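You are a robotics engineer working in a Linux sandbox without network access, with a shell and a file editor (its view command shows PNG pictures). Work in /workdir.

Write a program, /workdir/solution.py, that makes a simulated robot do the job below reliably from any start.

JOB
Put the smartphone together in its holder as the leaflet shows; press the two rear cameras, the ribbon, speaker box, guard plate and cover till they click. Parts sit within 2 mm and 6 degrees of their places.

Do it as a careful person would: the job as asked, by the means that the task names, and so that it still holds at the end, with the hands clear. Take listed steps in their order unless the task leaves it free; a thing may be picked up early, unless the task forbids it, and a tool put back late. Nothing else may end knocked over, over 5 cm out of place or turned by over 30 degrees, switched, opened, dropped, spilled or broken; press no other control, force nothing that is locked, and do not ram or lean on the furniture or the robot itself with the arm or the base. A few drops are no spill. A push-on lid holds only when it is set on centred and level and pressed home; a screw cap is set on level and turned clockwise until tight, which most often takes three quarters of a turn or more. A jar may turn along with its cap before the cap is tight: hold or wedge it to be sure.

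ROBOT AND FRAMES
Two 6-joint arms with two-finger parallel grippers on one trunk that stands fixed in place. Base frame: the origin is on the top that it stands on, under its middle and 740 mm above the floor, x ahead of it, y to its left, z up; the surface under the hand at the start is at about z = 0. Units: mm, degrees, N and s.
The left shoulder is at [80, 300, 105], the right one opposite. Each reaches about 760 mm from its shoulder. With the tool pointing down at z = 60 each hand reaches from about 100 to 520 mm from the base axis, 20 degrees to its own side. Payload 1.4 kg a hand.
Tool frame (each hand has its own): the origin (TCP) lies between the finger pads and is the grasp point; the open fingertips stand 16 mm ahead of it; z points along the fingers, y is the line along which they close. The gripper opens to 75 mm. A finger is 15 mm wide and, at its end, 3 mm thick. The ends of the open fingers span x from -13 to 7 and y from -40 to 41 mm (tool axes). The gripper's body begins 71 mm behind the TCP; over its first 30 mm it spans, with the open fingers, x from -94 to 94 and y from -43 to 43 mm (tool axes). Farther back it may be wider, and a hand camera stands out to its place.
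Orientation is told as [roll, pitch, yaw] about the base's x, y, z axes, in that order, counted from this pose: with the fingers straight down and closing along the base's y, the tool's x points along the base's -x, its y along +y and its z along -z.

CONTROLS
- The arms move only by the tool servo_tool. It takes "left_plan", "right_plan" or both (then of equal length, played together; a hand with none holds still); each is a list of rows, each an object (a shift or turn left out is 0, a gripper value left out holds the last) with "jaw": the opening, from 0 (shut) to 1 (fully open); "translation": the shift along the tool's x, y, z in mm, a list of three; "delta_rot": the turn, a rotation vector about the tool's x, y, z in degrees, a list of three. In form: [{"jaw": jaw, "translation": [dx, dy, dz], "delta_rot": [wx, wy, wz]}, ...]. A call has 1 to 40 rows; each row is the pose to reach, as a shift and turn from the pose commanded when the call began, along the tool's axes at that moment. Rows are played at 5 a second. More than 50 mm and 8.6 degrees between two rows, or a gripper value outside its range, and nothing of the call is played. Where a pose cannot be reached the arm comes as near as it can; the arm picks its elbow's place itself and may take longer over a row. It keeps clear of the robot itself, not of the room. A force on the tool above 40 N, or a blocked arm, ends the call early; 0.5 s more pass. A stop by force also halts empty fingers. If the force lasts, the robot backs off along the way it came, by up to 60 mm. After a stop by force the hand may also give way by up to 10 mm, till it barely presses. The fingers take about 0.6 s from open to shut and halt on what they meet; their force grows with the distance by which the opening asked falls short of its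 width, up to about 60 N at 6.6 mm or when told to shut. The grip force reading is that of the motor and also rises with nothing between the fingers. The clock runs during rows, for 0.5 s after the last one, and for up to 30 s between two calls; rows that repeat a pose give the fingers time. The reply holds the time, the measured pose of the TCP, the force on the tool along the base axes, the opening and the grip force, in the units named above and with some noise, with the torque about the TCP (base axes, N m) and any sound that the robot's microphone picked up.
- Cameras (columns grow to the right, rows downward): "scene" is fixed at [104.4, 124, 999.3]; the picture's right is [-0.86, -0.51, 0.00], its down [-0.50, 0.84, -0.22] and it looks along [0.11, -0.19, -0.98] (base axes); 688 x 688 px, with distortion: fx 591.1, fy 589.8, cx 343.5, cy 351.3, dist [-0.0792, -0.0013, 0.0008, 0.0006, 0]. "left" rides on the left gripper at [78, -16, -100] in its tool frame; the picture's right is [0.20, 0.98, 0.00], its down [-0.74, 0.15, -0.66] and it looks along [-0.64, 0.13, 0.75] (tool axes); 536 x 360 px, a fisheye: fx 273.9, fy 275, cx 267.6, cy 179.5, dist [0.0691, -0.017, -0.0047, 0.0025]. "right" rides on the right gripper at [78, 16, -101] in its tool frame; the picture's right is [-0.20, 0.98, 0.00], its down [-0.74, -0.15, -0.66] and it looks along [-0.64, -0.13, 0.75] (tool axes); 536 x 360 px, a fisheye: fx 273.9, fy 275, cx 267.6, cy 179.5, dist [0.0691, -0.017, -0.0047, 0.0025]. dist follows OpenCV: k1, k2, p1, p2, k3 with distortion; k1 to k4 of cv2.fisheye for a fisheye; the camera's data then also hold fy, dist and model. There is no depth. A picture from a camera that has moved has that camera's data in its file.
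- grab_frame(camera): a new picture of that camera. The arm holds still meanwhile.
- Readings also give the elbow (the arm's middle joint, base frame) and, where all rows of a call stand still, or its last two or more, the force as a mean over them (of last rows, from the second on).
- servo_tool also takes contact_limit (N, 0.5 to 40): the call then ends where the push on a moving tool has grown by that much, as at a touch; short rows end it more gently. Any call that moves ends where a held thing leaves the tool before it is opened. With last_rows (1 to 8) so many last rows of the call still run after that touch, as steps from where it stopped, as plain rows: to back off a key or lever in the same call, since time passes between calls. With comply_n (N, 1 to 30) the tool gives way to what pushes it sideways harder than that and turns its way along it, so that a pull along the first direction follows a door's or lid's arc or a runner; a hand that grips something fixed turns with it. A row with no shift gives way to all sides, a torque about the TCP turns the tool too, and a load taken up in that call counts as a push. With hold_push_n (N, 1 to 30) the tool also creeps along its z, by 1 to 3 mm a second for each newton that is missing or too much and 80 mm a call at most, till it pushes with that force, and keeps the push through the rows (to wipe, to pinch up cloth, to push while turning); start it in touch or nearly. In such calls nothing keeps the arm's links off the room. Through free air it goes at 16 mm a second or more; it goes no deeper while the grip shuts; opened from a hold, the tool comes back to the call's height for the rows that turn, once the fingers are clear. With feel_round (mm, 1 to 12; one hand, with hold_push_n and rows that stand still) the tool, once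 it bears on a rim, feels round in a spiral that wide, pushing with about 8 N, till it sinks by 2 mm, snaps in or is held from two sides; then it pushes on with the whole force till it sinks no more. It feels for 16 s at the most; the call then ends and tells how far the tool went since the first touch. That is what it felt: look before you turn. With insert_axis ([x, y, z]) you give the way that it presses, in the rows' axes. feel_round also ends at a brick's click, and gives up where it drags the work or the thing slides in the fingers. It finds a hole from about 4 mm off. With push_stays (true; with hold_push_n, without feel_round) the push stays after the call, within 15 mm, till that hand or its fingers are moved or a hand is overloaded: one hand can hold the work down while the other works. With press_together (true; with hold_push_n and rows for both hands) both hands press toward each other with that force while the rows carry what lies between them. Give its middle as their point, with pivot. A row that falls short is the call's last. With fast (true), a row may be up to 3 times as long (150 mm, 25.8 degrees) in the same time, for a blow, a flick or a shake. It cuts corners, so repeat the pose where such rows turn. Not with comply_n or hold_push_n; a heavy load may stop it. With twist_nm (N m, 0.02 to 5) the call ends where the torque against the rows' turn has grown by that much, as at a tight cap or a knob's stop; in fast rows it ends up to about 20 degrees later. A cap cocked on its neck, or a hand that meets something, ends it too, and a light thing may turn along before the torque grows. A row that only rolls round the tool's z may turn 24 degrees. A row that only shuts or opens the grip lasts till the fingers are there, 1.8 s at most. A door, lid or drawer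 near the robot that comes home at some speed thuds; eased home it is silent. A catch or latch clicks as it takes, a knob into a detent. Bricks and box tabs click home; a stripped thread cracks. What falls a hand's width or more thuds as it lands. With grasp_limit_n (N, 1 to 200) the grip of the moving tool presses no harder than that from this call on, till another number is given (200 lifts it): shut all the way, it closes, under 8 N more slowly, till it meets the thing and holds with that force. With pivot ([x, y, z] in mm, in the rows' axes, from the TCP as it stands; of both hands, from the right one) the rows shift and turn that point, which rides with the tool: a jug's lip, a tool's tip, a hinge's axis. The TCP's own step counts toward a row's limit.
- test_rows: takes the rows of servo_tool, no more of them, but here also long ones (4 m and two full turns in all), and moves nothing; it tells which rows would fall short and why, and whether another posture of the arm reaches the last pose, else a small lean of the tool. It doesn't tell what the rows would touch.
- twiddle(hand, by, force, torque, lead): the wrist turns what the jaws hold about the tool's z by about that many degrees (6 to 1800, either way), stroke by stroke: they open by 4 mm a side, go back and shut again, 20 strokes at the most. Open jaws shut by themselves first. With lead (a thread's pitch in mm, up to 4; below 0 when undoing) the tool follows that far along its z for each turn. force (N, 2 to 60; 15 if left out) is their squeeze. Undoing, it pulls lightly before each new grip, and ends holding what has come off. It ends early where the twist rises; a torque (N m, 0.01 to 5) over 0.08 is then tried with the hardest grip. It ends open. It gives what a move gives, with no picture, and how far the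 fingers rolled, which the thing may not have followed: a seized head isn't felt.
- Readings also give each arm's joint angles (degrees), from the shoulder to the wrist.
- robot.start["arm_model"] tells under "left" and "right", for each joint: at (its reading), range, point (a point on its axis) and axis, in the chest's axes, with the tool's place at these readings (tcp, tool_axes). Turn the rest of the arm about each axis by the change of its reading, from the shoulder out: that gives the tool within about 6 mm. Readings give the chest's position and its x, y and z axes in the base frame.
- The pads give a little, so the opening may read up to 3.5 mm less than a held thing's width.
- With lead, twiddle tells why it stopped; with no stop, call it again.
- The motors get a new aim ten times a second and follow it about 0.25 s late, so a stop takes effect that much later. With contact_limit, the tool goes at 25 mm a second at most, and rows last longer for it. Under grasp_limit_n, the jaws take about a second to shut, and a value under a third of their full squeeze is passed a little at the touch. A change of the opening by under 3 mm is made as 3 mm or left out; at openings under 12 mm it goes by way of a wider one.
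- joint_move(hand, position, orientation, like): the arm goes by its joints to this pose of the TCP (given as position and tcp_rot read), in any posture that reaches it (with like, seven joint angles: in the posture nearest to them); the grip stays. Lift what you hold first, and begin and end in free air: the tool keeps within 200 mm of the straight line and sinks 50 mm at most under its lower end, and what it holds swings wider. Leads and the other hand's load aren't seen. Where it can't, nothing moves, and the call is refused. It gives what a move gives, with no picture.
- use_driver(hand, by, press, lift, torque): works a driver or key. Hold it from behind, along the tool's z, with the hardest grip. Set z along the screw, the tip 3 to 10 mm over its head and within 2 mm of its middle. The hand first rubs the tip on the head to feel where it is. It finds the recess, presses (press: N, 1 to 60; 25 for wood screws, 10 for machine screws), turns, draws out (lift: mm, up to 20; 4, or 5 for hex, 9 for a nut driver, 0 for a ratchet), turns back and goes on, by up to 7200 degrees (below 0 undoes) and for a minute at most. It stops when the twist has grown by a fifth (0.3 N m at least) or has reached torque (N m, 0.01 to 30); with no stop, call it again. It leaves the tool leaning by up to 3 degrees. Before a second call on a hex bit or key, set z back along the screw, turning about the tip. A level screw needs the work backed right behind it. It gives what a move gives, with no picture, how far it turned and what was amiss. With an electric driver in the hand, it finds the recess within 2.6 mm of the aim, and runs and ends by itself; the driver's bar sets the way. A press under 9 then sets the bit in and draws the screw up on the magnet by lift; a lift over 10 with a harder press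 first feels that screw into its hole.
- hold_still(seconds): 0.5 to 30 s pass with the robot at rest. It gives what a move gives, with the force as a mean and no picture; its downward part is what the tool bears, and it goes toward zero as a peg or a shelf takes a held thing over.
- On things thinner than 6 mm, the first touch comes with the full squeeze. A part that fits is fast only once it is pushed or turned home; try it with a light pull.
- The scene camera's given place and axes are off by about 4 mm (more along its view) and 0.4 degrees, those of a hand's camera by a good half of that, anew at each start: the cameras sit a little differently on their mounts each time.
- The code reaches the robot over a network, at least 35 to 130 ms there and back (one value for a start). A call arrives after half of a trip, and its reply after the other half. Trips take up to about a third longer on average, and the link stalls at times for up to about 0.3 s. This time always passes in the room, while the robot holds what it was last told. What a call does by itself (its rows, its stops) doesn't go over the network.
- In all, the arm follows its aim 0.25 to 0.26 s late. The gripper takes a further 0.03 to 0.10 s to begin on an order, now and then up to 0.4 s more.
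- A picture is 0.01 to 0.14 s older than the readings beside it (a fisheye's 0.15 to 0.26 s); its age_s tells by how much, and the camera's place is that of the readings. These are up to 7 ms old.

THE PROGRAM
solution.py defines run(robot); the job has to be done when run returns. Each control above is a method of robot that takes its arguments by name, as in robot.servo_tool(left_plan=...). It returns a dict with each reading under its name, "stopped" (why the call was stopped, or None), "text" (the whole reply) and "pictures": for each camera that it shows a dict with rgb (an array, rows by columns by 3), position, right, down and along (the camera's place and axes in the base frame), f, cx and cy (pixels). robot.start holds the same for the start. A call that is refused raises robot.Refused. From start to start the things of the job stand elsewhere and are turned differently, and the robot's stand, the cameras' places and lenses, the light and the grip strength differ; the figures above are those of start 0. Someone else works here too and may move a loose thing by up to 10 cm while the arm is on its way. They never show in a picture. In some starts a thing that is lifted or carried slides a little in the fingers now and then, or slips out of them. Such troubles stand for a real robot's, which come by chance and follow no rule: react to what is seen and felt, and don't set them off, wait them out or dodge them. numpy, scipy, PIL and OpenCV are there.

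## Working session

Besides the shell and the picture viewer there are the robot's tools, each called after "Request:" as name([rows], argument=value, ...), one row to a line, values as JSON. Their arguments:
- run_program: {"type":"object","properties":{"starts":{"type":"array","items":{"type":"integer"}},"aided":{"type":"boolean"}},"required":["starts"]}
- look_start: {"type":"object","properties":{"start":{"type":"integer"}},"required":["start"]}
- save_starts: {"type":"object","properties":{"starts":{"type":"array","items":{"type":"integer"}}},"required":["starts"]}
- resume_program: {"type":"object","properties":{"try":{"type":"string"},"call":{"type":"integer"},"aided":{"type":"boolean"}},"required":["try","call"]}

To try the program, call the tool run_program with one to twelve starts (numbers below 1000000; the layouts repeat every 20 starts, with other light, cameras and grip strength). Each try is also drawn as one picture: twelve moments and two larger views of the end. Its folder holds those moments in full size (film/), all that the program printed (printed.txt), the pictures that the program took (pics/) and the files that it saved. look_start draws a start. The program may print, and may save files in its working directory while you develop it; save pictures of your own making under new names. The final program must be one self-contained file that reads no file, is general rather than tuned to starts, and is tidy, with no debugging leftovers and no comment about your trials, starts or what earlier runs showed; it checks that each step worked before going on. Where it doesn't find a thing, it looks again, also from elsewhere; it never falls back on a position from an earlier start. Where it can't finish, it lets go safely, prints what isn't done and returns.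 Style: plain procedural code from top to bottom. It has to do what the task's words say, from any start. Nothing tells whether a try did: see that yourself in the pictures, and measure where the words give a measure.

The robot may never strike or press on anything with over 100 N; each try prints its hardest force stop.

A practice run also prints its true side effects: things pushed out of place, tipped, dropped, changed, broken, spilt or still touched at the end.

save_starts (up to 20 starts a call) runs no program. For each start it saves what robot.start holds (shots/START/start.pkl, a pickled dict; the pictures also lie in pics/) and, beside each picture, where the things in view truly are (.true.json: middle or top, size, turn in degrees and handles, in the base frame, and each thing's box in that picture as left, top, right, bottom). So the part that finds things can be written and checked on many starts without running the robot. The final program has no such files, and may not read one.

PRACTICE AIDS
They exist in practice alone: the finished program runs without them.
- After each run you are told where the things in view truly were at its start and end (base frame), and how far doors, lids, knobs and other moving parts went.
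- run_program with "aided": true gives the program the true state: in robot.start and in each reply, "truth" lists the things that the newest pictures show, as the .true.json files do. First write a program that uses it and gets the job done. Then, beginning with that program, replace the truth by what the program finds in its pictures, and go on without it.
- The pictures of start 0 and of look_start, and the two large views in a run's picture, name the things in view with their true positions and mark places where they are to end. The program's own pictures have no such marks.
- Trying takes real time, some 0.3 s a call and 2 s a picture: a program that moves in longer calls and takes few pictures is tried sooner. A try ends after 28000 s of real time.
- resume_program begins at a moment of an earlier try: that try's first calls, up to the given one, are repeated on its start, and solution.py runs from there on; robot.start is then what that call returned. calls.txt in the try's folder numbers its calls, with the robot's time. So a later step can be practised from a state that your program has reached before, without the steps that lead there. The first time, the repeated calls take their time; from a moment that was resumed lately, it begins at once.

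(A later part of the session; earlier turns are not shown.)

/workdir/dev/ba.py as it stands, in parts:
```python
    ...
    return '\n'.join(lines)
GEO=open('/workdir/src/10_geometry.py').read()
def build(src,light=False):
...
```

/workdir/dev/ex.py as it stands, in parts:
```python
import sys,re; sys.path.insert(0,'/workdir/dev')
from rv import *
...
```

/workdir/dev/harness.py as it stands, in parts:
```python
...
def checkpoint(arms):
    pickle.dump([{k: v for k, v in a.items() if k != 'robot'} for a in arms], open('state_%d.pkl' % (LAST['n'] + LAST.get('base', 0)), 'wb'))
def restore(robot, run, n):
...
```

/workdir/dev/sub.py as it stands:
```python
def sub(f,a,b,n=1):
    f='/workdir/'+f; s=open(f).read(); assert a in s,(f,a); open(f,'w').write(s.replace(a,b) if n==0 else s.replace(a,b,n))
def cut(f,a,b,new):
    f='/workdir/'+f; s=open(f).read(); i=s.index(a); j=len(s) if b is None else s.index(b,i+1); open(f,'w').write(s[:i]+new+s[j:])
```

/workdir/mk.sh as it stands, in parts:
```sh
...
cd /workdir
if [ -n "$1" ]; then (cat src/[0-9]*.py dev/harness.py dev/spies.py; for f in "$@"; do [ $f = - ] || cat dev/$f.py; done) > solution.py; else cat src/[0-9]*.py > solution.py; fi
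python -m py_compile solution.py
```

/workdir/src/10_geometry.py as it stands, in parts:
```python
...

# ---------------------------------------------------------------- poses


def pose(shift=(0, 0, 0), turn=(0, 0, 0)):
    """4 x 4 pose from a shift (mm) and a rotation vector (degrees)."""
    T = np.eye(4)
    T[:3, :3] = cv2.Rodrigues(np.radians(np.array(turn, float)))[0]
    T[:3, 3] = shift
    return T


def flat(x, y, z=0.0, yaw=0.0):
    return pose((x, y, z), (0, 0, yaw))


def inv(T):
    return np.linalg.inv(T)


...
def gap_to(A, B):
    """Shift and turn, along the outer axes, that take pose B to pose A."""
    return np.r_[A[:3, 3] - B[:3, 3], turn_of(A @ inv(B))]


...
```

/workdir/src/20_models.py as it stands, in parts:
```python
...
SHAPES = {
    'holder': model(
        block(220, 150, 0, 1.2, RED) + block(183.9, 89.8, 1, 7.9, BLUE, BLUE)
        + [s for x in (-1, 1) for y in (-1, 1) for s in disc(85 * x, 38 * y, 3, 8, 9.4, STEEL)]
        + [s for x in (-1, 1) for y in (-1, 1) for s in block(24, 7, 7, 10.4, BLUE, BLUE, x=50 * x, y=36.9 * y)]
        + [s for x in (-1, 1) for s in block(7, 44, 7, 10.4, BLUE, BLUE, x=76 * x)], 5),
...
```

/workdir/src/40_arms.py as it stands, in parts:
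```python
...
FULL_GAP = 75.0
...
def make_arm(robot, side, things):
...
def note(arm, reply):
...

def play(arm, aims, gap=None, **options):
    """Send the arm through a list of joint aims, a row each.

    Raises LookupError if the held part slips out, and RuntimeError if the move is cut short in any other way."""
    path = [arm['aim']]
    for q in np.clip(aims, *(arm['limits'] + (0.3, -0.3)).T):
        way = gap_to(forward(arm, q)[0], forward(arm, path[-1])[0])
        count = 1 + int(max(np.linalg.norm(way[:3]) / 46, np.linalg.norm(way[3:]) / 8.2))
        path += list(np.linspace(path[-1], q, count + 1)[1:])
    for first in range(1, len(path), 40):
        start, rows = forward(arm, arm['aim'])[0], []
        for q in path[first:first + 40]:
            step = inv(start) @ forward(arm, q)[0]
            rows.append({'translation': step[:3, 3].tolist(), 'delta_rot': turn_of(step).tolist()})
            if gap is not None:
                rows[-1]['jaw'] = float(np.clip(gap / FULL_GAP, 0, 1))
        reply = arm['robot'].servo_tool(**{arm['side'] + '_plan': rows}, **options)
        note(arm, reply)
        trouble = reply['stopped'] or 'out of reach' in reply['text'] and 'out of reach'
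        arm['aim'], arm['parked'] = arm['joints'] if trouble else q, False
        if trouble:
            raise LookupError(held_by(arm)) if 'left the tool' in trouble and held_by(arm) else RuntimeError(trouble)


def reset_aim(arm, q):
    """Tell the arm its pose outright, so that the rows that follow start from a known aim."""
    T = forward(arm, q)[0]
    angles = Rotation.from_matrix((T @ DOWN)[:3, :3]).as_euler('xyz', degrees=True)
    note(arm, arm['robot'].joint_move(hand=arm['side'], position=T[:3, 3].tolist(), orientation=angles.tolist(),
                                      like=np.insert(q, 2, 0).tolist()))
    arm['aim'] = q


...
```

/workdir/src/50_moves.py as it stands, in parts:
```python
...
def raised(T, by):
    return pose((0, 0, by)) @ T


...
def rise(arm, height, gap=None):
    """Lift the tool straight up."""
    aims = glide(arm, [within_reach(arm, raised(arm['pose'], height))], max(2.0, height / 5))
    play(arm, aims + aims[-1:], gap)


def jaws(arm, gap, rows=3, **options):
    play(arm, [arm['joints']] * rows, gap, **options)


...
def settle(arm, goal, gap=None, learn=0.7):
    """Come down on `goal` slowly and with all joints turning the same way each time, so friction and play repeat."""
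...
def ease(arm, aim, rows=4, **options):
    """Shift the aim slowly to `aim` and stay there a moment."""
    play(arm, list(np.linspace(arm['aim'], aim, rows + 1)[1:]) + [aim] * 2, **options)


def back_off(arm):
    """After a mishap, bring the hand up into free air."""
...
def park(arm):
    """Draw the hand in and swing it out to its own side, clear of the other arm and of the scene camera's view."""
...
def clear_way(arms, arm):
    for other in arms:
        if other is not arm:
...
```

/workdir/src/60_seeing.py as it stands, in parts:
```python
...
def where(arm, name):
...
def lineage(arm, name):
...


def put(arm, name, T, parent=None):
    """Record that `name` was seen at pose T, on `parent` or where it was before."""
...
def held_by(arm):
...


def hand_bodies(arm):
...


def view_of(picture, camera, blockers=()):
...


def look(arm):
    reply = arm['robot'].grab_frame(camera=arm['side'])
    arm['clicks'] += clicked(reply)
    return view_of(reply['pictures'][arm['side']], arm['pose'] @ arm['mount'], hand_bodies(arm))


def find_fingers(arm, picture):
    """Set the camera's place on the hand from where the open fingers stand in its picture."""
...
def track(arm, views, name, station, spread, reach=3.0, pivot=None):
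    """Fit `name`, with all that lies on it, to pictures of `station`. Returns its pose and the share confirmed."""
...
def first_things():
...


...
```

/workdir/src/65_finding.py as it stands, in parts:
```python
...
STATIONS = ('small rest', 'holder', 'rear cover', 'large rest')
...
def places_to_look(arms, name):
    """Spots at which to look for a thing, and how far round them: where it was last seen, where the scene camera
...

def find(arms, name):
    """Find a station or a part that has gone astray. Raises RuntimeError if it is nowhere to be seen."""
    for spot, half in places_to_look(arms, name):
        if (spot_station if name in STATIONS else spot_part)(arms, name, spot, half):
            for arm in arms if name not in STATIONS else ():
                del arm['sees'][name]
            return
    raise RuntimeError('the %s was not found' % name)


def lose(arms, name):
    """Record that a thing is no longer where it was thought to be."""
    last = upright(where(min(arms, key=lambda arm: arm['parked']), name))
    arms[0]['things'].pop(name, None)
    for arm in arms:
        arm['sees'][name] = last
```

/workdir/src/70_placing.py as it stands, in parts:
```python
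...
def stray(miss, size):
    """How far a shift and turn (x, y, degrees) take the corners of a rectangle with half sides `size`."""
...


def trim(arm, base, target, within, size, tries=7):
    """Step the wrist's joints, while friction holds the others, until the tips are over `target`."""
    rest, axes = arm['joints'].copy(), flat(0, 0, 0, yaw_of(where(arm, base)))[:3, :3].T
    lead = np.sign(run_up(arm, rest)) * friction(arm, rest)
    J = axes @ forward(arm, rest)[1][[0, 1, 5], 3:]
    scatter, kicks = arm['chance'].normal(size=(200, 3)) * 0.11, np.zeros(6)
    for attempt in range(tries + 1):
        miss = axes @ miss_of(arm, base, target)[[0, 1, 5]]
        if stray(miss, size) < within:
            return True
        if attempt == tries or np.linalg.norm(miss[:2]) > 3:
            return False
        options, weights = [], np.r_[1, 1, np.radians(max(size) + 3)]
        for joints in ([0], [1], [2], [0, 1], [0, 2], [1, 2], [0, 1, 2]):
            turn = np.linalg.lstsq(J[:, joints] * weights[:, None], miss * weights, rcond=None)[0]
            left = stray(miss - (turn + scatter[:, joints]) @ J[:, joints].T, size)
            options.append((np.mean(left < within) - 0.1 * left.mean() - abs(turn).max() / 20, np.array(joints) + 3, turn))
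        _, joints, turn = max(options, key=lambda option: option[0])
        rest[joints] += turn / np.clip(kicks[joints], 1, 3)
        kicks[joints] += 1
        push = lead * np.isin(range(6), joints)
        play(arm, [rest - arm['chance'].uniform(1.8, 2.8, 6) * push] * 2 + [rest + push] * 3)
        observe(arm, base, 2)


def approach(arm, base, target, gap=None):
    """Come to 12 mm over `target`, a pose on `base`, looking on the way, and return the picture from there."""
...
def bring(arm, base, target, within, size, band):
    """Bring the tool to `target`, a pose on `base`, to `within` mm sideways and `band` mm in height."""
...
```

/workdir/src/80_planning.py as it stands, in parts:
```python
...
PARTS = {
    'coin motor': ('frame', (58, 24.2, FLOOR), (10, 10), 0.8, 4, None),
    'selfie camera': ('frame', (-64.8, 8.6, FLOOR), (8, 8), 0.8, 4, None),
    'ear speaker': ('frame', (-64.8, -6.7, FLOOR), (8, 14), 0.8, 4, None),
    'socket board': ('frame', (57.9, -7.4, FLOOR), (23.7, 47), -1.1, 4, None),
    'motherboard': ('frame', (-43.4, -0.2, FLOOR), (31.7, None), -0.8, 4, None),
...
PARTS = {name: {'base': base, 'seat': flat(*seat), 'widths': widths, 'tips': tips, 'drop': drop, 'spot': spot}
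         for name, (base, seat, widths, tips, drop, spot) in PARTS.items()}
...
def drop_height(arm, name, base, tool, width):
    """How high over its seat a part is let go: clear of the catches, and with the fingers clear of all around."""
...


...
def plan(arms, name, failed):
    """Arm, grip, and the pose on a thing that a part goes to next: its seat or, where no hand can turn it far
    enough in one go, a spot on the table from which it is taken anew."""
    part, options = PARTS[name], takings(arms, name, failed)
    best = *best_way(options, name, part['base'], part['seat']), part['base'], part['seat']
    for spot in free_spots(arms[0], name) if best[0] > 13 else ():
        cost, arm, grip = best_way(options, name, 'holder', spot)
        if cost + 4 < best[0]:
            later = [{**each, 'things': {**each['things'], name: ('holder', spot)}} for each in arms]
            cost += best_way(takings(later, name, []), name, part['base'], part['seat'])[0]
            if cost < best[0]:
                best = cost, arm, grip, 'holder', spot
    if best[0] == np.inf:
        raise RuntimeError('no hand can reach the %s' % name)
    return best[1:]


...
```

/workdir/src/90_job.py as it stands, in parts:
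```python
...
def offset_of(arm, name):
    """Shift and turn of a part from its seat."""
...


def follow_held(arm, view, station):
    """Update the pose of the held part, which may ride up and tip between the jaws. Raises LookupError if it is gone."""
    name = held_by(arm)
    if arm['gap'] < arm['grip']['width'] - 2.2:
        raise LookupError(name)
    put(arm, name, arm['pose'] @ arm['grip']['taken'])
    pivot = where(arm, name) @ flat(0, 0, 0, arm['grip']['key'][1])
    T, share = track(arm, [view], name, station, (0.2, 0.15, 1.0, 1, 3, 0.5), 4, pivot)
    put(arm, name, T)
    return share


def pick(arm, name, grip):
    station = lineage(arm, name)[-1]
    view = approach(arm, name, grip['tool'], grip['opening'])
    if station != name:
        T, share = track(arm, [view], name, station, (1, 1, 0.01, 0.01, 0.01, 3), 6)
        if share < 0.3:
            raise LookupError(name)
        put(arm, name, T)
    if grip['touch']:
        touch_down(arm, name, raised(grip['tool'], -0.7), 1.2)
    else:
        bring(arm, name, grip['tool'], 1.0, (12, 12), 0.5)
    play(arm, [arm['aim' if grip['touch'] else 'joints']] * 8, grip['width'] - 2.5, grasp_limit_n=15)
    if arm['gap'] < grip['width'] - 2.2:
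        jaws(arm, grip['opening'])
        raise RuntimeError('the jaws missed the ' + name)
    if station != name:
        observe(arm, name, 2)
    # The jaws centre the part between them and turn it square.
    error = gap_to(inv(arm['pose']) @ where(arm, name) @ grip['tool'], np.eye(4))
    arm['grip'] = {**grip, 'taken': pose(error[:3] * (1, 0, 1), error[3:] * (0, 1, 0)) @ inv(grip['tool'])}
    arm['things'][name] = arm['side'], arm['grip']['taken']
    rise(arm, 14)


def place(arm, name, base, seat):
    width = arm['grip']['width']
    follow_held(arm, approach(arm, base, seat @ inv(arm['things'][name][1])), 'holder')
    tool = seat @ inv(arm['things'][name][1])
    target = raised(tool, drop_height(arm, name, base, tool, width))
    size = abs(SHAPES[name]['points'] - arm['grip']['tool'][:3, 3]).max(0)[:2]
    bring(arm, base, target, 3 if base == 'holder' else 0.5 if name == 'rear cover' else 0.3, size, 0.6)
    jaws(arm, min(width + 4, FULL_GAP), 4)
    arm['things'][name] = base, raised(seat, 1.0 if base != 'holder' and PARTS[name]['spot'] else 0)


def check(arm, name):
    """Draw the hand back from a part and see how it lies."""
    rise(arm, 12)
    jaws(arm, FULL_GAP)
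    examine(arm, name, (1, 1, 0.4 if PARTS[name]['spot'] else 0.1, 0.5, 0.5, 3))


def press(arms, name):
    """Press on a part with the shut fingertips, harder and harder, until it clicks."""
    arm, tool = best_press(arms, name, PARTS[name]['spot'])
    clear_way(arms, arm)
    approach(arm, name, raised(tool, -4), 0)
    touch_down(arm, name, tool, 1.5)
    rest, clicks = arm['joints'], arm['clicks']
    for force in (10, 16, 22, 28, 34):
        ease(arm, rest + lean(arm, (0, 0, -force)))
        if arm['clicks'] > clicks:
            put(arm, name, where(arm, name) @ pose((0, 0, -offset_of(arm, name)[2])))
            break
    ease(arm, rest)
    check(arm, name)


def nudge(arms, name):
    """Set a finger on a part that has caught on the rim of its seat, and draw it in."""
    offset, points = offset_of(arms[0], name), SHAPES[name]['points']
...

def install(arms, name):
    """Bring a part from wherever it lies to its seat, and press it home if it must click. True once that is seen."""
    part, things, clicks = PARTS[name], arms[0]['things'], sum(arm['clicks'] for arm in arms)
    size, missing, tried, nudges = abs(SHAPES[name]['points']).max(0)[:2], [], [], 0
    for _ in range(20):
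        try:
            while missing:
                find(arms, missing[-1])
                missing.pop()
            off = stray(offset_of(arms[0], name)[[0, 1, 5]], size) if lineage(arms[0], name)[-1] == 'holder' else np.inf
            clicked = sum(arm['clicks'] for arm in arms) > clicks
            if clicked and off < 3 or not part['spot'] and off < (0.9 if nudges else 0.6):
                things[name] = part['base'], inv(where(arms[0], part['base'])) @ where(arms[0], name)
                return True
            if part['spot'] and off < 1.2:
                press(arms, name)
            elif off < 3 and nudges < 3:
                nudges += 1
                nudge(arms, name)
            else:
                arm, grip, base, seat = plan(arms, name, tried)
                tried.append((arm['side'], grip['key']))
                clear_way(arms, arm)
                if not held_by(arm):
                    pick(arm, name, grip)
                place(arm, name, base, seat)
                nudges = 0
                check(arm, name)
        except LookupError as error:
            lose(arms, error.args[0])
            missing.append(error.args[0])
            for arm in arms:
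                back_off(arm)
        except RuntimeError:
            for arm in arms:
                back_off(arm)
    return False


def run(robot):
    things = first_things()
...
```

```bash
cd /workdir && cp -r src dev/src_old2 && cat > /tmp/ed.py <<'EOF'
import sys; sys.path.insert(0,'/workdir/dev')
from sub import *
import glob
for f in glob.glob('/workdir/src/*.py')+['/workdir/dev/spies.py']:
    s=open(f).read(); open(f,'w').write(s.replace('LookupError','Gone').replace('RuntimeError','Mishap'))
sub('src/10_geometry.py','''# ---------------------------------------------------------------- poses
''','''
class Gone(Exception):
    """The thing named is not where it was thought to be."""


class Mishap(Exception):
    """A step did not work."""


# ---------------------------------------------------------------- poses
''')
sub('src/40_arms.py','''        reply = arm['robot'].servo_tool(**{arm['side'] + '_plan': rows}, **options)
        note(arm, reply)
''','''        reply = order(arm, 'servo_tool', **{arm['side'] + '_plan': rows}, **options)
''')
sub('src/40_arms.py','''def play(arm, aims''','''def order(arm, control, **arguments):
    """Use one of the robot's controls and take note of its readings."""
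    try:
        reply = getattr(arm['robot'], control)(**arguments)
    except arm['robot'].Refused as refusal:
        raise Mishap(refusal)
    note(arm, reply)
    return reply


def play(arm, aims''')
sub('src/40_arms.py','''    note(arm, arm['robot'].joint_move(hand=arm['side'], position=T[:3, 3].tolist(), orientation=angles.tolist(),
                                      like=np.insert(q, 2, 0).tolist()))
''','''    order(arm, 'joint_move', hand=arm['side'], position=T[:3, 3].tolist(), orientation=angles.tolist(), like=np.insert(q, 2, 0).tolist())
''')
sub('src/50_moves.py',"except (Mishap, Gone, arm['robot'].Refused):","except (Mishap, Gone):")
cut('src/65_finding.py','def find(arms','def lose(','''def find(arms, name):
    """Find a station, or a part that has gone astray. False if it is nowhere to be seen."""
    for spot, half in places_to_look(arms, name):
        if (spot_station if name in STATIONS else spot_part)(arms, name, spot, half):
            for arm in arms if name not in STATIONS else ():
                del arm['sees'][name]
            return True
    return False


''')
sub('src/70_placing.py','''    """Step the wrist's joints, while friction holds the others, until the tips are over `target`."""''','''    """Step the wrist's joints, while friction holds the others, until the tips are over `target`. True if they are."""''')
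sub('src/60_seeing.py','''    return view_of(reply['pictures'][arm['side']], arm['pose'] @ arm['mount'], hand_bodies(arm))
''','''    arm['view'] = view_of(reply['pictures'][arm['side']], arm['pose'] @ arm['mount'], hand_bodies(arm))
    return arm['view']
''')
cut('src/90_job.py','def follow_held','def pick(','''def follow_held(arm):
    """Update the pose of the held part, which may ride up, tip or slide between the jaws, from the last picture.

    Raises Gone if the jaws are empty."""
    name = held_by(arm)
    if arm['gap'] < arm['grip']['width'] - 2.2:
        raise Gone(name)
    put(arm, name, arm['pose'] @ arm['grip']['taken'])
    pivot = where(arm, name) @ flat(0, 0, 0, arm['grip']['key'][1])
    T, share = track(arm, [arm['view']], name, 'holder', (0.2, 0.15, 1.0, 1, 3, 0.5), 4, pivot)
    slid, slid_share = track(arm, [arm['view']], name, 'holder', (2.5, 0.15, 1.0, 1, 4, 0.5), 12, pivot)
    put(arm, name, slid if slid_share > max(share + 0.15, 0.5) else T)
    return max(share, slid_share)


''')
sub('src/90_job.py',"arm['grip'] = {**grip, 'taken':","arm['grip'] = {**grip, 'from': arm['pose'], 'taken':")
cut('src/90_job.py','def place(','def check(','''def place(arm, name, base, seat):
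    """Bring the held part to just over the pose `seat` on `base` and let it go."""
    width, size = arm['grip']['width'], abs(SHAPES[name]['points'] - arm['grip']['tool'][:3, 3]).max(0)[:2]
    approach(arm, base, seat @ inv(arm['things'][name][1]))
    follow_held(arm)
    for _ in range(3):
        tool = seat @ inv(arm['things'][name][1])
        target = raised(tool, drop_height(arm, name, base, tool, width))
        bring(arm, base, target, 3 if base == 'holder' else 0.5 if name == 'rear cover' else 0.3, size, 0.6)
        follow_held(arm)
        if np.linalg.norm(gap_to(tool @ arm['things'][name][1], seat)[:2]) < 0.8:
            break
    jaws(arm, min(width + 4, FULL_GAP), 4)
    arm['things'][name] = base, raised(seat, 1.0 if base != 'holder' and PARTS[name]['spot'] else 0)


''')
sub('src/90_job.py','''        if arm['clicks'] > clicks:
            put(arm, name, where(arm, name) @ pose((0, 0, -offset_of(arm, name)[2])))
            break
    ease(arm, rest)
    check(arm, name)
''','''        if arm['clicks'] > clicks:
            break
    ease(arm, rest)
    if arm['clicks'] > clicks:
        put(arm, name, where(arm, name) @ pose((0, 0, -offset_of(arm, name)[2])))
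        rise(arm, 12)
    else:
        check(arm, name)
''')
cut('src/90_job.py','def install(',None,'''def install(arms, name):
    """Bring a part from wherever it lies to its seat, and press it home if it must click. True once that is so."""
    part, things, clicks = PARTS[name], arms[0]['things'], sum(arm['clicks'] for arm in arms)
    size, missing, tried, nudges, presses = abs(SHAPES[name]['points']).max(0)[:2], [], [], 0, 0
    for _ in range(24):
        try:
            while missing:
                if not find(arms, missing[-1]):
                    return False
                missing.pop()
            off = stray(offset_of(arms[0], name)[[0, 1, 5]], size) if lineage(arms[0], name)[-1] == 'holder' else np.inf
            clicked_home = sum(arm['clicks'] for arm in arms) > clicks and off < 3
            if clicked_home if part['spot'] else off < (0.9 if nudges else 0.6):
                things[name] = part['base'], inv(where(arms[0], part['base'])) @ where(arms[0], name)
                return True
            if part['spot'] and off < 1.2 and presses <= nudges:
                press(arms, name)
                presses += 1
            elif off < 3 and nudges < 2:
                nudges += 1
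                nudge(arms, name)
            else:
                arm, grip, base, seat = plan(arms, name, tried)
                tried.append((arm['side'], grip['key']))
                clear_way(arms, arm)
                if not held_by(arm):
                    pick(arm, name, grip)
                place(arm, name, base, seat)
                nudges = presses = 0
                check(arm, name)
        except (Gone, Mishap) as trouble:
            if isinstance(trouble, Gone):
                lose(arms, trouble.args[0])
                missing.append(trouble.args[0])
            for arm in arms:
                back_off(arm)
    return False


def survey(arms):
    """Find the hand cameras' places on the hands, and the stations on the table. True if all were found."""
    for _ in range(3):
        try:
            for arm in arms:
                park(arm)
                if find_fingers(arm, look(arm)['lens']) < 0.6:
                    find_fingers(arm, arm['robot'].start['pictures'][arm['side']])
            if all(station in arms[0]['sees'] or find(arms, station) for station in STATIONS):
                return True
        except Mishap:
            for arm in arms:
                back_off(arm)
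    return False


def stand_down(arm):
    """Put back a part that the hand still holds, and draw the hand away."""
    for _ in range(3):
        try:
            if held_by(arm):
                settle(arm, raised(arm['grip']['from'], 2))
                jaws(arm, arm['grip']['opening'])
                del arm['things'][held_by(arm)]
            return park(arm)
        except (Gone, Mishap):
            back_off(arm)


def run(robot):
    things, to_do = first_things(), list(PARTS)
    arms = [make_arm(robot, side, things) for side in ('left', 'right')]
    if survey(arms):
        while to_do and install(arms, to_do[0]):
            to_do.pop(0)
    for arm in arms:
        stand_down(arm)
    print('Not in place: ' + ', '.join(to_do) if to_do else 'The phone is put together.')
''')
sub('dev/spies.py',"if k != 'robot'}","if k != 'robot'}") if False else None
sub('dev/harness.py',"if k != 'robot'}","if k not in ('robot', 'view')}")
sub('src/80_planning.py',"if best[0] > 13 else","if best[0] > 17 else")
EOF
python /tmp/ed.py && ./mk.sh - && grep -n "approach(" src/*.py
```

```text
src/70_placing.py:40:def approach(arm, base, target, gap=None):
src/90_job.py:27:    view = approach(arm, name, grip['tool'], grip['opening'])
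src/90_job.py:53:    approach(arm, base, seat @ inv(arm['things'][name][1]))
src/90_job.py:77:    approach(arm, name, raised(tool, -4), 0)
src/90_job.py:98:    approach(arm, name, raised(tool, -4), 0)
```

Request:
run_program(starts=[4,12,17,18,2,6], aided=true)

```text
start 4: the program crashed; ended at 9 s after 7 calls; force stops 0; side effects: none; picture: runs/027_start4/film.png
truly, at the start (base frame, mm): ear speaker middle [283.0, 344.0, 13.0], turned -83.0 degrees; selfie camera middle [290.0, 289.0, 13.0], turned -83.0 degrees; coin motor middle [350.0, -228.0, 13.0], turned -73.0 degrees; motherboard middle [369.0, 342.0, 12.0], turned -83.0 degrees; socket board middle [241.0, -164.0, 13.0], turned -73.0 degrees; pouch battery middle [325.0, -148.0, 13.0], turned -73.0 degrees; finger reader middle [297.0, 234.0, 12.0], turned -83.0 degrees; large camera middle [220.0, 320.0, 15.0], turned -83.0 degrees; small camera middle [230.0, 246.0, 14.0], turned -83.0 degrees; link ribbon middle [187.0, -225.0, 10.0], turned -73.0 degrees; speaker box middle [265.0, -240.0, 12.0], turned -73.0 degrees; guard plate middle [377.0, 262.0, 12.0], turned -83.0 degrees; rear cover middle [445.0, -10.0, 4.0], turned -176.0 degrees; small parts rest middle [304.0, 291.0, 6.0], turned -83.0 degrees; large parts rest middle [268.0, -199.0, 6.0], turned -73.0 degrees; green slim plug middle [395.0, 506.0, 4.0], turned -90.0 degrees
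truly, at the end (base frame, mm): ear speaker middle [283.0, 344.0, 13.0], turned -83.0 degrees; selfie camera middle [290.0, 289.0, 13.0], turned -83.0 degrees; coin motor middle [350.0, -228.0, 13.0], turned -73.0 degrees; motherboard middle [369.0, 342.0, 12.0], turned -83.0 degrees; socket board middle [241.0, -164.0, 13.0], turned -73.0 degrees; pouch battery middle [325.0, -148.0, 13.0], turned -73.0 degrees; finger reader middle [297.0, 234.0, 12.0], turned -83.0 degrees; large camera middle [220.0, 320.0, 15.0], turned -83.0 degrees; small camera middle [230.0, 246.0, 14.0], turned -83.0 degrees; link ribbon middle [187.0, -225.0, 10.0], turned -73.0 degrees; speaker box middle [265.0, -240.0, 12.0], turned -73.0 degrees; guard plate middle [377.0, 262.0, 12.0], turned -83.0 degrees; rear cover middle [445.0, -10.0, 4.0], turned -176.0 degrees; green dock lead middle [290.0, 525.0, 2.0]; yellow dock lead middle [290.0, 614.0, 2.0]; small parts rest middle [304.0, 291.0, 6.0], turned -83.0 degrees
real s 14 cpu 1 calls 7 sim 8.8
Traceback (most recent call last):
  File "solution.py", line 1480, in run
    try: (experiment if 'experiment' in globals() else _run)(Spy(robot))
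         ~~~~~~~~~~~~~~~~~~~~~~~~~~~~~~~~~~~~~~~~~~~~~~~~~~~^^^^^^^^^^^^
  File "solution.py", line 1395, in run
    if survey(arms):
       ~~~~~~^^^^^^
  File "solution.py", line 1371, in survey
    if all(station in arms[0]['sees'] or find(arms, station) for station in STATIONS):
       ~~~^^^^^^^^^^^^^^^^^^^^^^^^^^^^^^^^^^^^^^^^^^^^^^^^^^^^^^^^^^^^^^^^^^^^^^^^^^^
  File "solution.py", line 1371, in <genexpr>
    if all(station in arms[0]['sees'] or find(arms, station) for station in STATIONS):
                                         ~~~~^^^^^^^^^^^^^^^
  File "solution.py", line 1456, in g
    try: r = f(*a, **k)
             ~^^^^^^^^^
  File "solution.py", line 1000, in find
    for spot, half in places_to_look(arms, name):
                      ~~~~~~~~~~~~~~^^^^^^^^^^^^
  File "solution.py", line 989, in places_to_look
    bodies = group(arms[0], name)
  File "solution.py", line 852, in group
    return [(SHAPES[n], on_station(arm, n)) for n in SHAPES if lineage(arm, n)[-1] == station and without not in lineage(arm, n)]
                        ~~~~~~~~~~^^^^^^^^
  File "solution.py", line 847, in on_station
    return inv(where(arm, lineage(arm, name)[-1])) @ where(arm, name)
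               ~~~~~^^^^^^^^^^^^^^^^^^^^^^^^^^^^^
  File "solution.py", line 763, in where
    return arm['sees'][name]
           ~~~~~~~~~~~^^^^^^
KeyError: 'small rest'

start 12: the program crashed; ended at 9 s after 7 calls; force stops 0; side effects: none; picture: runs/027_start12/film.png
truly, at the start (base frame, mm): ear speaker middle [319.0, 228.0, 13.0], turned -98.0 degrees; selfie camera middle [311.0, 173.0, 13.0], turned -98.0 degrees; coin motor middle [378.0, -395.0, 13.0], turned -73.0 degrees; motherboard middle [402.0, 203.0, 12.0], turned -98.0 degrees; socket board middle [268.0, -331.0, 13.0], turned -73.0 degrees; pouch battery middle [353.0, -315.0, 13.0], turned -73.0 degrees; finger reader middle [303.0, 119.0, 12.0], turned -98.0 degrees; large camera middle [252.0, 222.0, 15.0], turned -98.0 degrees; small camera middle [242.0, 148.0, 14.0], turned -98.0 degrees; link ribbon middle [215.0, -392.0, 10.0], turned -73.0 degrees; speaker box middle [293.0, -407.0, 12.0], turned -73.0 degrees; guard plate middle [388.0, 124.0, 12.0], turned -98.0 degrees; rear cover middle [432.0, -79.0, 6.0], turned 34.0 degrees; green slim plug middle [395.0, 356.0, 4.0], turned -90.0 degrees; green wide plug middle [394.0, 396.0, 4.0], turned -90.0 degrees; large parts rest middle [296.0, -366.0, 6.0], turned -73.0 degrees
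truly, at the end (base frame, mm): ear speaker middle [319.0, 228.0, 13.0], turned -98.0 degrees; selfie camera middle [311.0, 173.0, 13.0], turned -98.0 degrees; coin motor middle [378.0, -395.0, 13.0], turned -73.0 degrees; motherboard middle [402.0, 203.0, 12.0], turned -98.0 degrees; socket board middle [268.0, -331.0, 13.0], turned -73.0 degrees; pouch battery middle [353.0, -315.0, 13.0], turned -73.0 degrees; large camera middle [252.0, 222.0, 15.0], turned -98.0 degrees; link ribbon middle [215.0, -392.0, 10.0], turned -73.0 degrees; speaker box middle [293.0, -407.0, 12.0], turned -73.0 degrees; guard plate middle [388.0, 124.0, 12.0], turned -98.0 degrees; rear cover middle [432.0, -79.0, 6.0], turned 34.0 degrees; yellow dock lead middle [290.0, 464.0, 2.0]; green dock lead middle [290.0, 375.0, 2.0]; black dock lead middle [290.0, 551.0, 2.0]; large parts rest middle [296.0, -366.0, 6.0], turned -73.0 degrees; yellow round plug middle [397.0, 444.0, 5.0], turned -90.0 degrees
real s 12 cpu 1 calls 7 sim 8.6
Traceback (most recent call last):
  File "solution.py", line 1480, in run
    try: (experiment if 'experiment' in globals() else _run)(Spy(robot))
         ~~~~~~~~~~~~~~~~~~~~~~~~~~~~~~~~~~~~~~~~~~~~~~~~~~~^^^^^^^^^^^^
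  File "solution.py", line 1395, in run
    if survey(arms):
       ~~~~~~^^^^^^
  File "solution.py", line 1371, in survey
    if all(station in arms[0]['sees'] or find(arms, station) for station in STATIONS):
       ~~~^^^^^^^^^^^^^^^^^^^^^^^^^^^^^^^^^^^^^^^^^^^^^^^^^^^^^^^^^^^^^^^^^^^^^^^^^^^
  File "solution.py", line 1371, in <genexpr>
    if all(station in arms[0]['sees'] or find(arms, station) for station in STATIONS):
                                         ~~~~^^^^^^^^^^^^^^^
  File "solution.py", line 1456, in g
    try: r = f(*a, **k)
             ~^^^^^^^^^
  File "solution.py", line 1000, in find
    for spot, half in places_to_look(arms, name):
                      ~~~~~~~~~~~~~~^^^^^^^^^^^^
  File "solution.py", line 989, in places_to_look
    bodies = group(arms[0], name)
  File "solution.py", line 852, in group
    return [(SHAPES[n], on_station(arm, n)) for n in SHAPES if lineage(arm, n)[-1] == station and without not in lineage(arm, n)]
                        ~~~~~~~~~~^^^^^^^^
  File "solution.py", line 847, in on_station
    return inv(where(arm, lineage(arm, name)[-1])) @ where(arm, name)
               ~~~~~^^^^^^^^^^^^^^^^^^^^^^^^^^^^^
  File "solution.py", line 763, in where
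    return arm['sees'][name]
           ~~~~~~~~~~~^^^^^^
KeyError: 'small rest'

start 17: the program crashed; ended at 9 s after 7 calls; force stops 0; side effects: none; picture: runs/027_start17/film.png
truly, at the start (base frame, mm): ear speaker middle [311.0, 262.0, 13.0], turned -112.0 degrees; selfie camera middle [291.0, 211.0, 13.0], turned -112.0 degrees; coin motor middle [405.0, -310.0, 13.0], turned -66.0 degrees; motherboard middle [386.0, 219.0, 12.0], turned -112.0 degrees; socket board middle [289.0, -258.0, 13.0], turned -66.0 degrees; pouch battery middle [372.0, -233.0, 13.0], turned -66.0 degrees; finger reader middle [271.0, 160.0, 12.0], turned -112.0 degrees; large camera middle [245.0, 272.0, 15.0], turned -112.0 degrees; small camera middle [218.0, 202.0, 14.0], turned -112.0 degrees; link ribbon middle [242.0, -324.0, 10.0], turned -66.0 degrees; speaker box middle [322.0, -331.0, 12.0], turned -66.0 degrees; guard plate middle [354.0, 145.0, 12.0], turned -112.0 degrees; rear cover middle [459.0, -27.0, 4.0], turned -101.0 degrees; large parts rest middle [320.0, -290.0, 6.0], turned -66.0 degrees; green slim plug middle [395.0, 406.0, 4.0], turned -90.0 degrees; small parts rest middle [305.0, 205.0, 6.0], turned -112.0 degrees
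truly, at the end (base frame, mm): ear speaker middle [311.0, 262.0, 13.0], turned -112.0 degrees; selfie camera middle [291.0, 211.0, 13.0], turned -112.0 degrees; coin motor middle [405.0, -310.0, 13.0], turned -66.0 degrees; motherboard middle [386.0, 219.0, 12.0], turned -112.0 degrees; socket board middle [289.0, -258.0, 13.0], turned -66.0 degrees; pouch battery middle [372.0, -233.0, 13.0], turned -66.0 degrees; finger reader middle [271.0, 160.0, 12.0], turned -112.0 degrees; large camera middle [245.0, 272.0, 15.0], turned -112.0 degrees; small camera middle [218.0, 202.0, 14.0], turned -112.0 degrees; link ribbon middle [242.0, -324.0, 10.0], turned -66.0 degrees; speaker box middle [322.0, -331.0, 12.0], turned -66.0 degrees; guard plate middle [354.0, 145.0, 12.0], turned -112.0 degrees; rear cover middle [459.0, -27.0, 4.0], turned -101.0 degrees; green dock lead middle [290.0, 425.0, 2.0]; yellow dock lead middle [290.0, 514.0, 2.0]; black dock lead middle [290.0, 601.0, 2.0]
real s 12 cpu 1 calls 7 sim 8.8
Traceback (most recent call last):
  File "solution.py", line 1480, in run
    try: (experiment if 'experiment' in globals() else _run)(Spy(robot))
         ~~~~~~~~~~~~~~~~~~~~~~~~~~~~~~~~~~~~~~~~~~~~~~~~~~~^^^^^^^^^^^^
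  File "solution.py", line 1395, in run
    if survey(arms):
       ~~~~~~^^^^^^
  File "solution.py", line 1371, in survey
    if all(station in arms[0]['sees'] or find(arms, station) for station in STATIONS):
       ~~~^^^^^^^^^^^^^^^^^^^^^^^^^^^^^^^^^^^^^^^^^^^^^^^^^^^^^^^^^^^^^^^^^^^^^^^^^^^
  File "solution.py", line 1371, in <genexpr>
    if all(station in arms[0]['sees'] or find(arms, station) for station in STATIONS):
                                         ~~~~^^^^^^^^^^^^^^^
  File "solution.py", line 1456, in g
    try: r = f(*a, **k)
             ~^^^^^^^^^
  File "solution.py", line 1000, in find
    for spot, half in places_to_look(arms, name):
                      ~~~~~~~~~~~~~~^^^^^^^^^^^^
  File "solution.py", line 989, in places_to_look
    bodies = group(arms[0], name)
  File "solution.py", line 852, in group
    return [(SHAPES[n], on_station(arm, n)) for n in SHAPES if lineage(arm, n)[-1] == station and without not in lineage(arm, n)]
                        ~~~~~~~~~~^^^^^^^^
  File "solution.py", line 847, in on_station
    return inv(where(arm, lineage(arm, name)[-1])) @ where(arm, name)
               ~~~~~^^^^^^^^^^^^^^^^^^^^^^^^^^^^^
  File "solution.py", line 763, in where
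    return arm['sees'][name]
           ~~~~~~~~~~~^^^^^^
KeyError: 'small rest'

start 18: the program crashed; ended at 9 s after 7 calls; force stops 0; side effects: none; picture: runs/027_start18/film.png
truly, at the start (base frame, mm): ear speaker middle [230.0, 349.0, 13.0], turned -79.0 degrees; selfie camera middle [241.0, 295.0, 13.0], turned -79.0 degrees; coin motor middle [324.0, -226.0, 13.0], turned -82.0 degrees; motherboard middle [317.0, 353.0, 12.0], turned -79.0 degrees; socket board middle [226.0, -145.0, 13.0], turned -82.0 degrees; pouch battery middle [312.0, -143.0, 13.0], turned -82.0 degrees; finger reader middle [251.0, 241.0, 12.0], turned -79.0 degrees; large camera middle [169.0, 322.0, 15.0], turned -79.0 degrees; small camera middle [183.0, 248.0, 14.0], turned -79.0 degrees; link ribbon middle [163.0, -196.0, 10.0], turned -82.0 degrees; speaker box middle [238.0, -224.0, 12.0], turned -82.0 degrees; guard plate middle [329.0, 273.0, 12.0], turned -79.0 degrees; rear cover middle [146.0, 89.0, 4.0], turned 130.0 degrees; small parts rest middle [255.0, 298.0, 6.0], turned -79.0 degrees; large parts rest middle [247.0, -184.0, 6.0], turned -82.0 degrees; green slim plug middle [395.0, 506.0, 4.0], turned -90.0 degrees
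truly, at the end (base frame, mm): ear speaker middle [230.0, 349.0, 13.0], turned -79.0 degrees; selfie camera middle [241.0, 295.0, 13.0], turned -79.0 degrees; coin motor middle [324.0, -226.0, 13.0], turned -82.0 degrees; motherboard middle [317.0, 353.0, 12.0], turned -79.0 degrees; socket board middle [226.0, -145.0, 13.0], turned -82.0 degrees; pouch battery middle [312.0, -143.0, 13.0], turned -82.0 degrees; finger reader middle [251.0, 241.0, 12.0], turned -79.0 degrees; large camera middle [169.0, 322.0, 15.0], turned -79.0 degrees; small camera middle [183.0, 248.0, 14.0], turned -79.0 degrees; link ribbon middle [163.0, -196.0, 10.0], turned -82.0 degrees; speaker box middle [238.0, -224.0, 12.0], turned -82.0 degrees; guard plate middle [329.0, 273.0, 12.0], turned -79.0 degrees; rear cover middle [146.0, 89.0, 4.0], turned 130.0 degrees; green dock lead middle [290.0, 525.0, 2.0]; small parts rest middle [255.0, 298.0, 6.0], turned -79.0 degrees; yellow dock lead middle [290.0, 614.0, 2.0]
real s 14 cpu 1 calls 7 sim 8.6
Traceback (most recent call last):
  File "solution.py", line 1480, in run
    try: (experiment if 'experiment' in globals() else _run)(Spy(robot))
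         ~~~~~~~~~~~~~~~~~~~~~~~~~~~~~~~~~~~~~~~~~~~~~~~~~~~^^^^^^^^^^^^
  File "solution.py", line 1395, in run
    if survey(arms):
       ~~~~~~^^^^^^
  File "solution.py", line 1371, in survey
    if all(station in arms[0]['sees'] or find(arms, station) for station in STATIONS):
       ~~~^^^^^^^^^^^^^^^^^^^^^^^^^^^^^^^^^^^^^^^^^^^^^^^^^^^^^^^^^^^^^^^^^^^^^^^^^^^
  File "solution.py", line 1371, in <genexpr>
    if all(station in arms[0]['sees'] or find(arms, station) for station in STATIONS):
                                         ~~~~^^^^^^^^^^^^^^^
  File "solution.py", line 1456, in g
    try: r = f(*a, **k)
             ~^^^^^^^^^
  File "solution.py", line 1000, in find
    for spot, half in places_to_look(arms, name):
                      ~~~~~~~~~~~~~~^^^^^^^^^^^^
  File "solution.py", line 989, in places_to_look
    bodies = group(arms[0], name)
  File "solution.py", line 852, in group
    return [(SHAPES[n], on_station(arm, n)) for n in SHAPES if lineage(arm, n)[-1] == station and without not in lineage(arm, n)]
                        ~~~~~~~~~~^^^^^^^^
  File "solution.py", line 847, in on_station
    return inv(where(arm, lineage(arm, name)[-1])) @ where(arm, name)
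               ~~~~~^^^^^^^^^^^^^^^^^^^^^^^^^^^^^
  File "solution.py", line 763, in where
    return arm['sees'][name]
           ~~~~~~~~~~~^^^^^^
KeyError: 'small rest'

start 2: the program crashed; ended at 9 s after 7 calls; force stops 0; side effects: none; picture: runs/027_start2/film.png
truly, at the start (base frame, mm): ear speaker middle [277.0, 363.0, 13.0], turned -107.0 degrees; selfie camera middle [261.0, 310.0, 13.0], turned -107.0 degrees; coin motor middle [343.0, -239.0, 13.0], turned -85.0 degrees; motherboard middle [355.0, 326.0, 12.0], turned -107.0 degrees; socket board middle [250.0, -153.0, 13.0], turned -85.0 degrees; pouch battery middle [336.0, -155.0, 13.0], turned -85.0 degrees; finger reader middle [245.0, 258.0, 12.0], turned -107.0 degrees; large camera middle [210.0, 368.0, 15.0], turned -107.0 degrees; small camera middle [189.0, 296.0, 14.0], turned -107.0 degrees; link ribbon middle [184.0, -201.0, 10.0], turned -85.0 degrees; speaker box middle [257.0, -233.0, 12.0], turned -85.0 degrees; guard plate middle [329.0, 250.0, 12.0], turned -107.0 degrees; rear cover middle [394.0, 46.0, 6.0], turned -79.0 degrees; small parts rest middle [275.0, 306.0, 6.0], turned -107.0 degrees; large parts rest middle [269.0, -193.0, 6.0], turned -85.0 degrees; green slim plug middle [395.0, 506.0, 4.0], turned -90.0 degrees
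truly, at the end (base frame, mm): ear speaker middle [277.0, 363.0, 13.0], turned -107.0 degrees; selfie camera middle [261.0, 310.0, 13.0], turned -107.0 degrees; motherboard middle [355.0, 326.0, 12.0], turned -107.0 degrees; socket board middle [250.0, -153.0, 13.0], turned -85.0 degrees; pouch battery middle [336.0, -155.0, 13.0], turned -85.0 degrees; finger reader middle [245.0, 258.0, 12.0], turned -107.0 degrees; large camera middle [210.0, 368.0, 15.0], turned -107.0 degrees; small camera middle [189.0, 296.0, 14.0], turned -107.0 degrees; link ribbon middle [184.0, -201.0, 10.0], turned -85.0 degrees; speaker box middle [257.0, -233.0, 12.0], turned -85.0 degrees; guard plate middle [329.0, 250.0, 12.0], turned -107.0 degrees; rear cover middle [394.0, 46.0, 6.0], turned -79.0 degrees; green dock lead middle [290.0, 525.0, 2.0]; yellow dock lead middle [290.0, 614.0, 2.0]; small parts rest middle [275.0, 306.0, 6.0], turned -107.0 degrees; green slim plug middle [395.0, 506.0, 4.0], turned -90.0 degrees
real s 14 cpu 1 calls 7 sim 8.5
Traceback (most recent call last):
  File "solution.py", line 1480, in run
    try: (experiment if 'experiment' in globals() else _run)(Spy(robot))
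         ~~~~~~~~~~~~~~~~~~~~~~~~~~~~~~~~~~~~~~~~~~~~~~~~~~~^^^^^^^^^^^^
  File "solution.py", line 1395, in run
    if survey(arms):
       ~~~~~~^^^^^^
  File "solution.py", line 1371, in survey
    if all(station in arms[0]['sees'] or find(arms, station) for station in STATIONS):
       ~~~^^^^^^^^^^^^^^^^^^^^^^^^^^^^^^^^^^^^^^^^^^^^^^^^^^^^^^^^^^^^^^^^^^^^^^^^^^^
  File "solution.py", line 1371, in <genexpr>
    if all(station in arms[0]['sees'] or find(arms, station) for station in STATIONS):
                                         ~~~~^^^^^^^^^^^^^^^
  File "solution.py", line 1456, in g
    try: r = f(*a, **k)
             ~^^^^^^^^^
  File "solution.py", line 1000, in find
    for spot, half in places_to_look(arms, name):
                      ~~~~~~~~~~~~~~^^^^^^^^^^^^
  File "solution.py", line 989, in places_to_look
    bodies = group(arms[0], name)
  File "solution.py", line 852, in group
    return [(SHAPES[n], on_station(arm, n)) for n in SHAPES if lineage(arm, n)[-1] == station and without not in lineage(arm, n)]
                        ~~~~~~~~~~^^^^^^^^
  File "solution.py", line 847, in on_station
    return inv(where(arm, lineage(arm, name)[-1])) @ where(arm, name)
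               ~~~~~^^^^^^^^^^^^^^^^^^^^^^^^^^^^^
  File "solution.py", line 763, in where
    return arm['sees'][name]
           ~~~~~~~~~~~^^^^^^
KeyError: 'small rest'

start 6: the program crashed; ended at 9 s after 7 calls; force stops 0; side effects: none; picture: runs/027_start6/film.png
truly, at the start (base frame, mm): ear speaker middle [215.0, 138.0, 13.0], turned -70.0 degrees; selfie camera middle [233.0, 86.0, 13.0], turned -70.0 degrees; coin motor middle [315.0, -452.0, 13.0], turned -105.0 degrees; motherboard middle [300.0, 155.0, 12.0], turned -70.0 degrees; socket board middle [256.0, -340.0, 13.0], turned -105.0 degrees; pouch battery middle [336.0, -371.0, 13.0], turned -105.0 degrees; finger reader middle [252.0, 34.0, 12.0], turned -70.0 degrees; large camera middle [159.0, 101.0, 15.0], turned -70.0 degrees; small camera middle [184.0, 31.0, 14.0], turned -70.0 degrees; link ribbon middle [178.0, -363.0, 10.0], turned -105.0 degrees; speaker box middle [237.0, -417.0, 12.0], turned -105.0 degrees; guard plate middle [324.0, 78.0, 12.0], turned -70.0 degrees; rear cover middle [142.0, -173.0, 4.0], turned -79.0 degrees; green slim plug middle [395.0, 306.0, 4.0], turned -90.0 degrees; green wide plug middle [394.0, 346.0, 4.0], turned -90.0 degrees; yellow round plug middle [397.0, 394.0, 5.0], turned -90.0 degrees
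truly, at the end (base frame, mm): ear speaker middle [215.0, 138.0, 13.0], turned -70.0 degrees; selfie camera middle [233.0, 86.0, 13.0], turned -70.0 degrees; coin motor middle [315.0, -452.0, 13.0], turned -105.0 degrees; motherboard middle [300.0, 155.0, 12.0], turned -70.0 degrees; socket board middle [256.0, -340.0, 13.0], turned -105.0 degrees; pouch battery middle [336.0, -371.0, 13.0], turned -105.0 degrees; finger reader middle [252.0, 34.0, 12.0], turned -70.0 degrees; large camera middle [159.0, 101.0, 15.0], turned -70.0 degrees; small camera middle [184.0, 31.0, 14.0], turned -70.0 degrees; link ribbon middle [178.0, -363.0, 10.0], turned -105.0 degrees; speaker box middle [237.0, -417.0, 12.0], turned -105.0 degrees; guard plate middle [324.0, 78.0, 12.0], turned -70.0 degrees; rear cover middle [142.0, -173.0, 4.0], turned -79.0 degrees; black dock lead middle [290.0, 501.0, 2.0]; large parts rest middle [261.0, -384.0, 6.0], turned -105.0 degrees; yellow dock lead middle [290.0, 414.0, 2.0]
real s 14 cpu 1 calls 7 sim 8.7
Traceback (most recent call last):
  File "solution.py", line 1480, in run
    try: (experiment if 'experiment' in globals() else _run)(Spy(robot))
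         ~~~~~~~~~~~~~~~~~~~~~~~~~~~~~~~~~~~~~~~~~~~~~~~~~~~^^^^^^^^^^^^
  File "solution.py", line 1395, in run
    if survey(arms):
       ~~~~~~^^^^^^
  File "solution.py", line 1371, in survey
    if all(station in arms[0]['sees'] or find(arms, station) for station in STATIONS):
       ~~~^^^^^^^^^^^^^^^^^^^^^^^^^^^^^^^^^^^^^^^^^^^^^^^^^^^^^^^^^^^^^^^^^^^^^^^^^^^
  File "solution.py", line 1371, in <genexpr>
    if all(station in arms[0]['sees'] or find(arms, station) for station in STATIONS):
                                         ~~~~^^^^^^^^^^^^^^^
  File "solution.py", line 1456, in g
    try: r = f(*a, **k)
             ~^^^^^^^^^
  File "solution.py", line 1000, in find
    for spot, half in places_to_look(arms, name):
                      ~~~~~~~~~~~~~~^^^^^^^^^^^^
  File "solution.py", line 989, in places_to_look
    bodies = group(arms[0], name)
  File "solution.py", line 852, in group
    return [(SHAPES[n], on_station(arm, n)) for n in SHAPES if lineage(arm, n)[-1] == station and without not in lineage(arm, n)]
                        ~~~~~~~~~~^^^^^^^^
  File "solution.py", line 847, in on_station
    return inv(where(arm, lineage(arm, name)[-1])) @ where(arm, name)
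               ~~~~~^^^^^^^^^^^^^^^^^^^^^^^^^^^^^
  File "solution.py", line 763, in where
    return arm['sees'][name]
           ~~~~~~~~~~~^^^^^^
KeyError: 'small rest'
```

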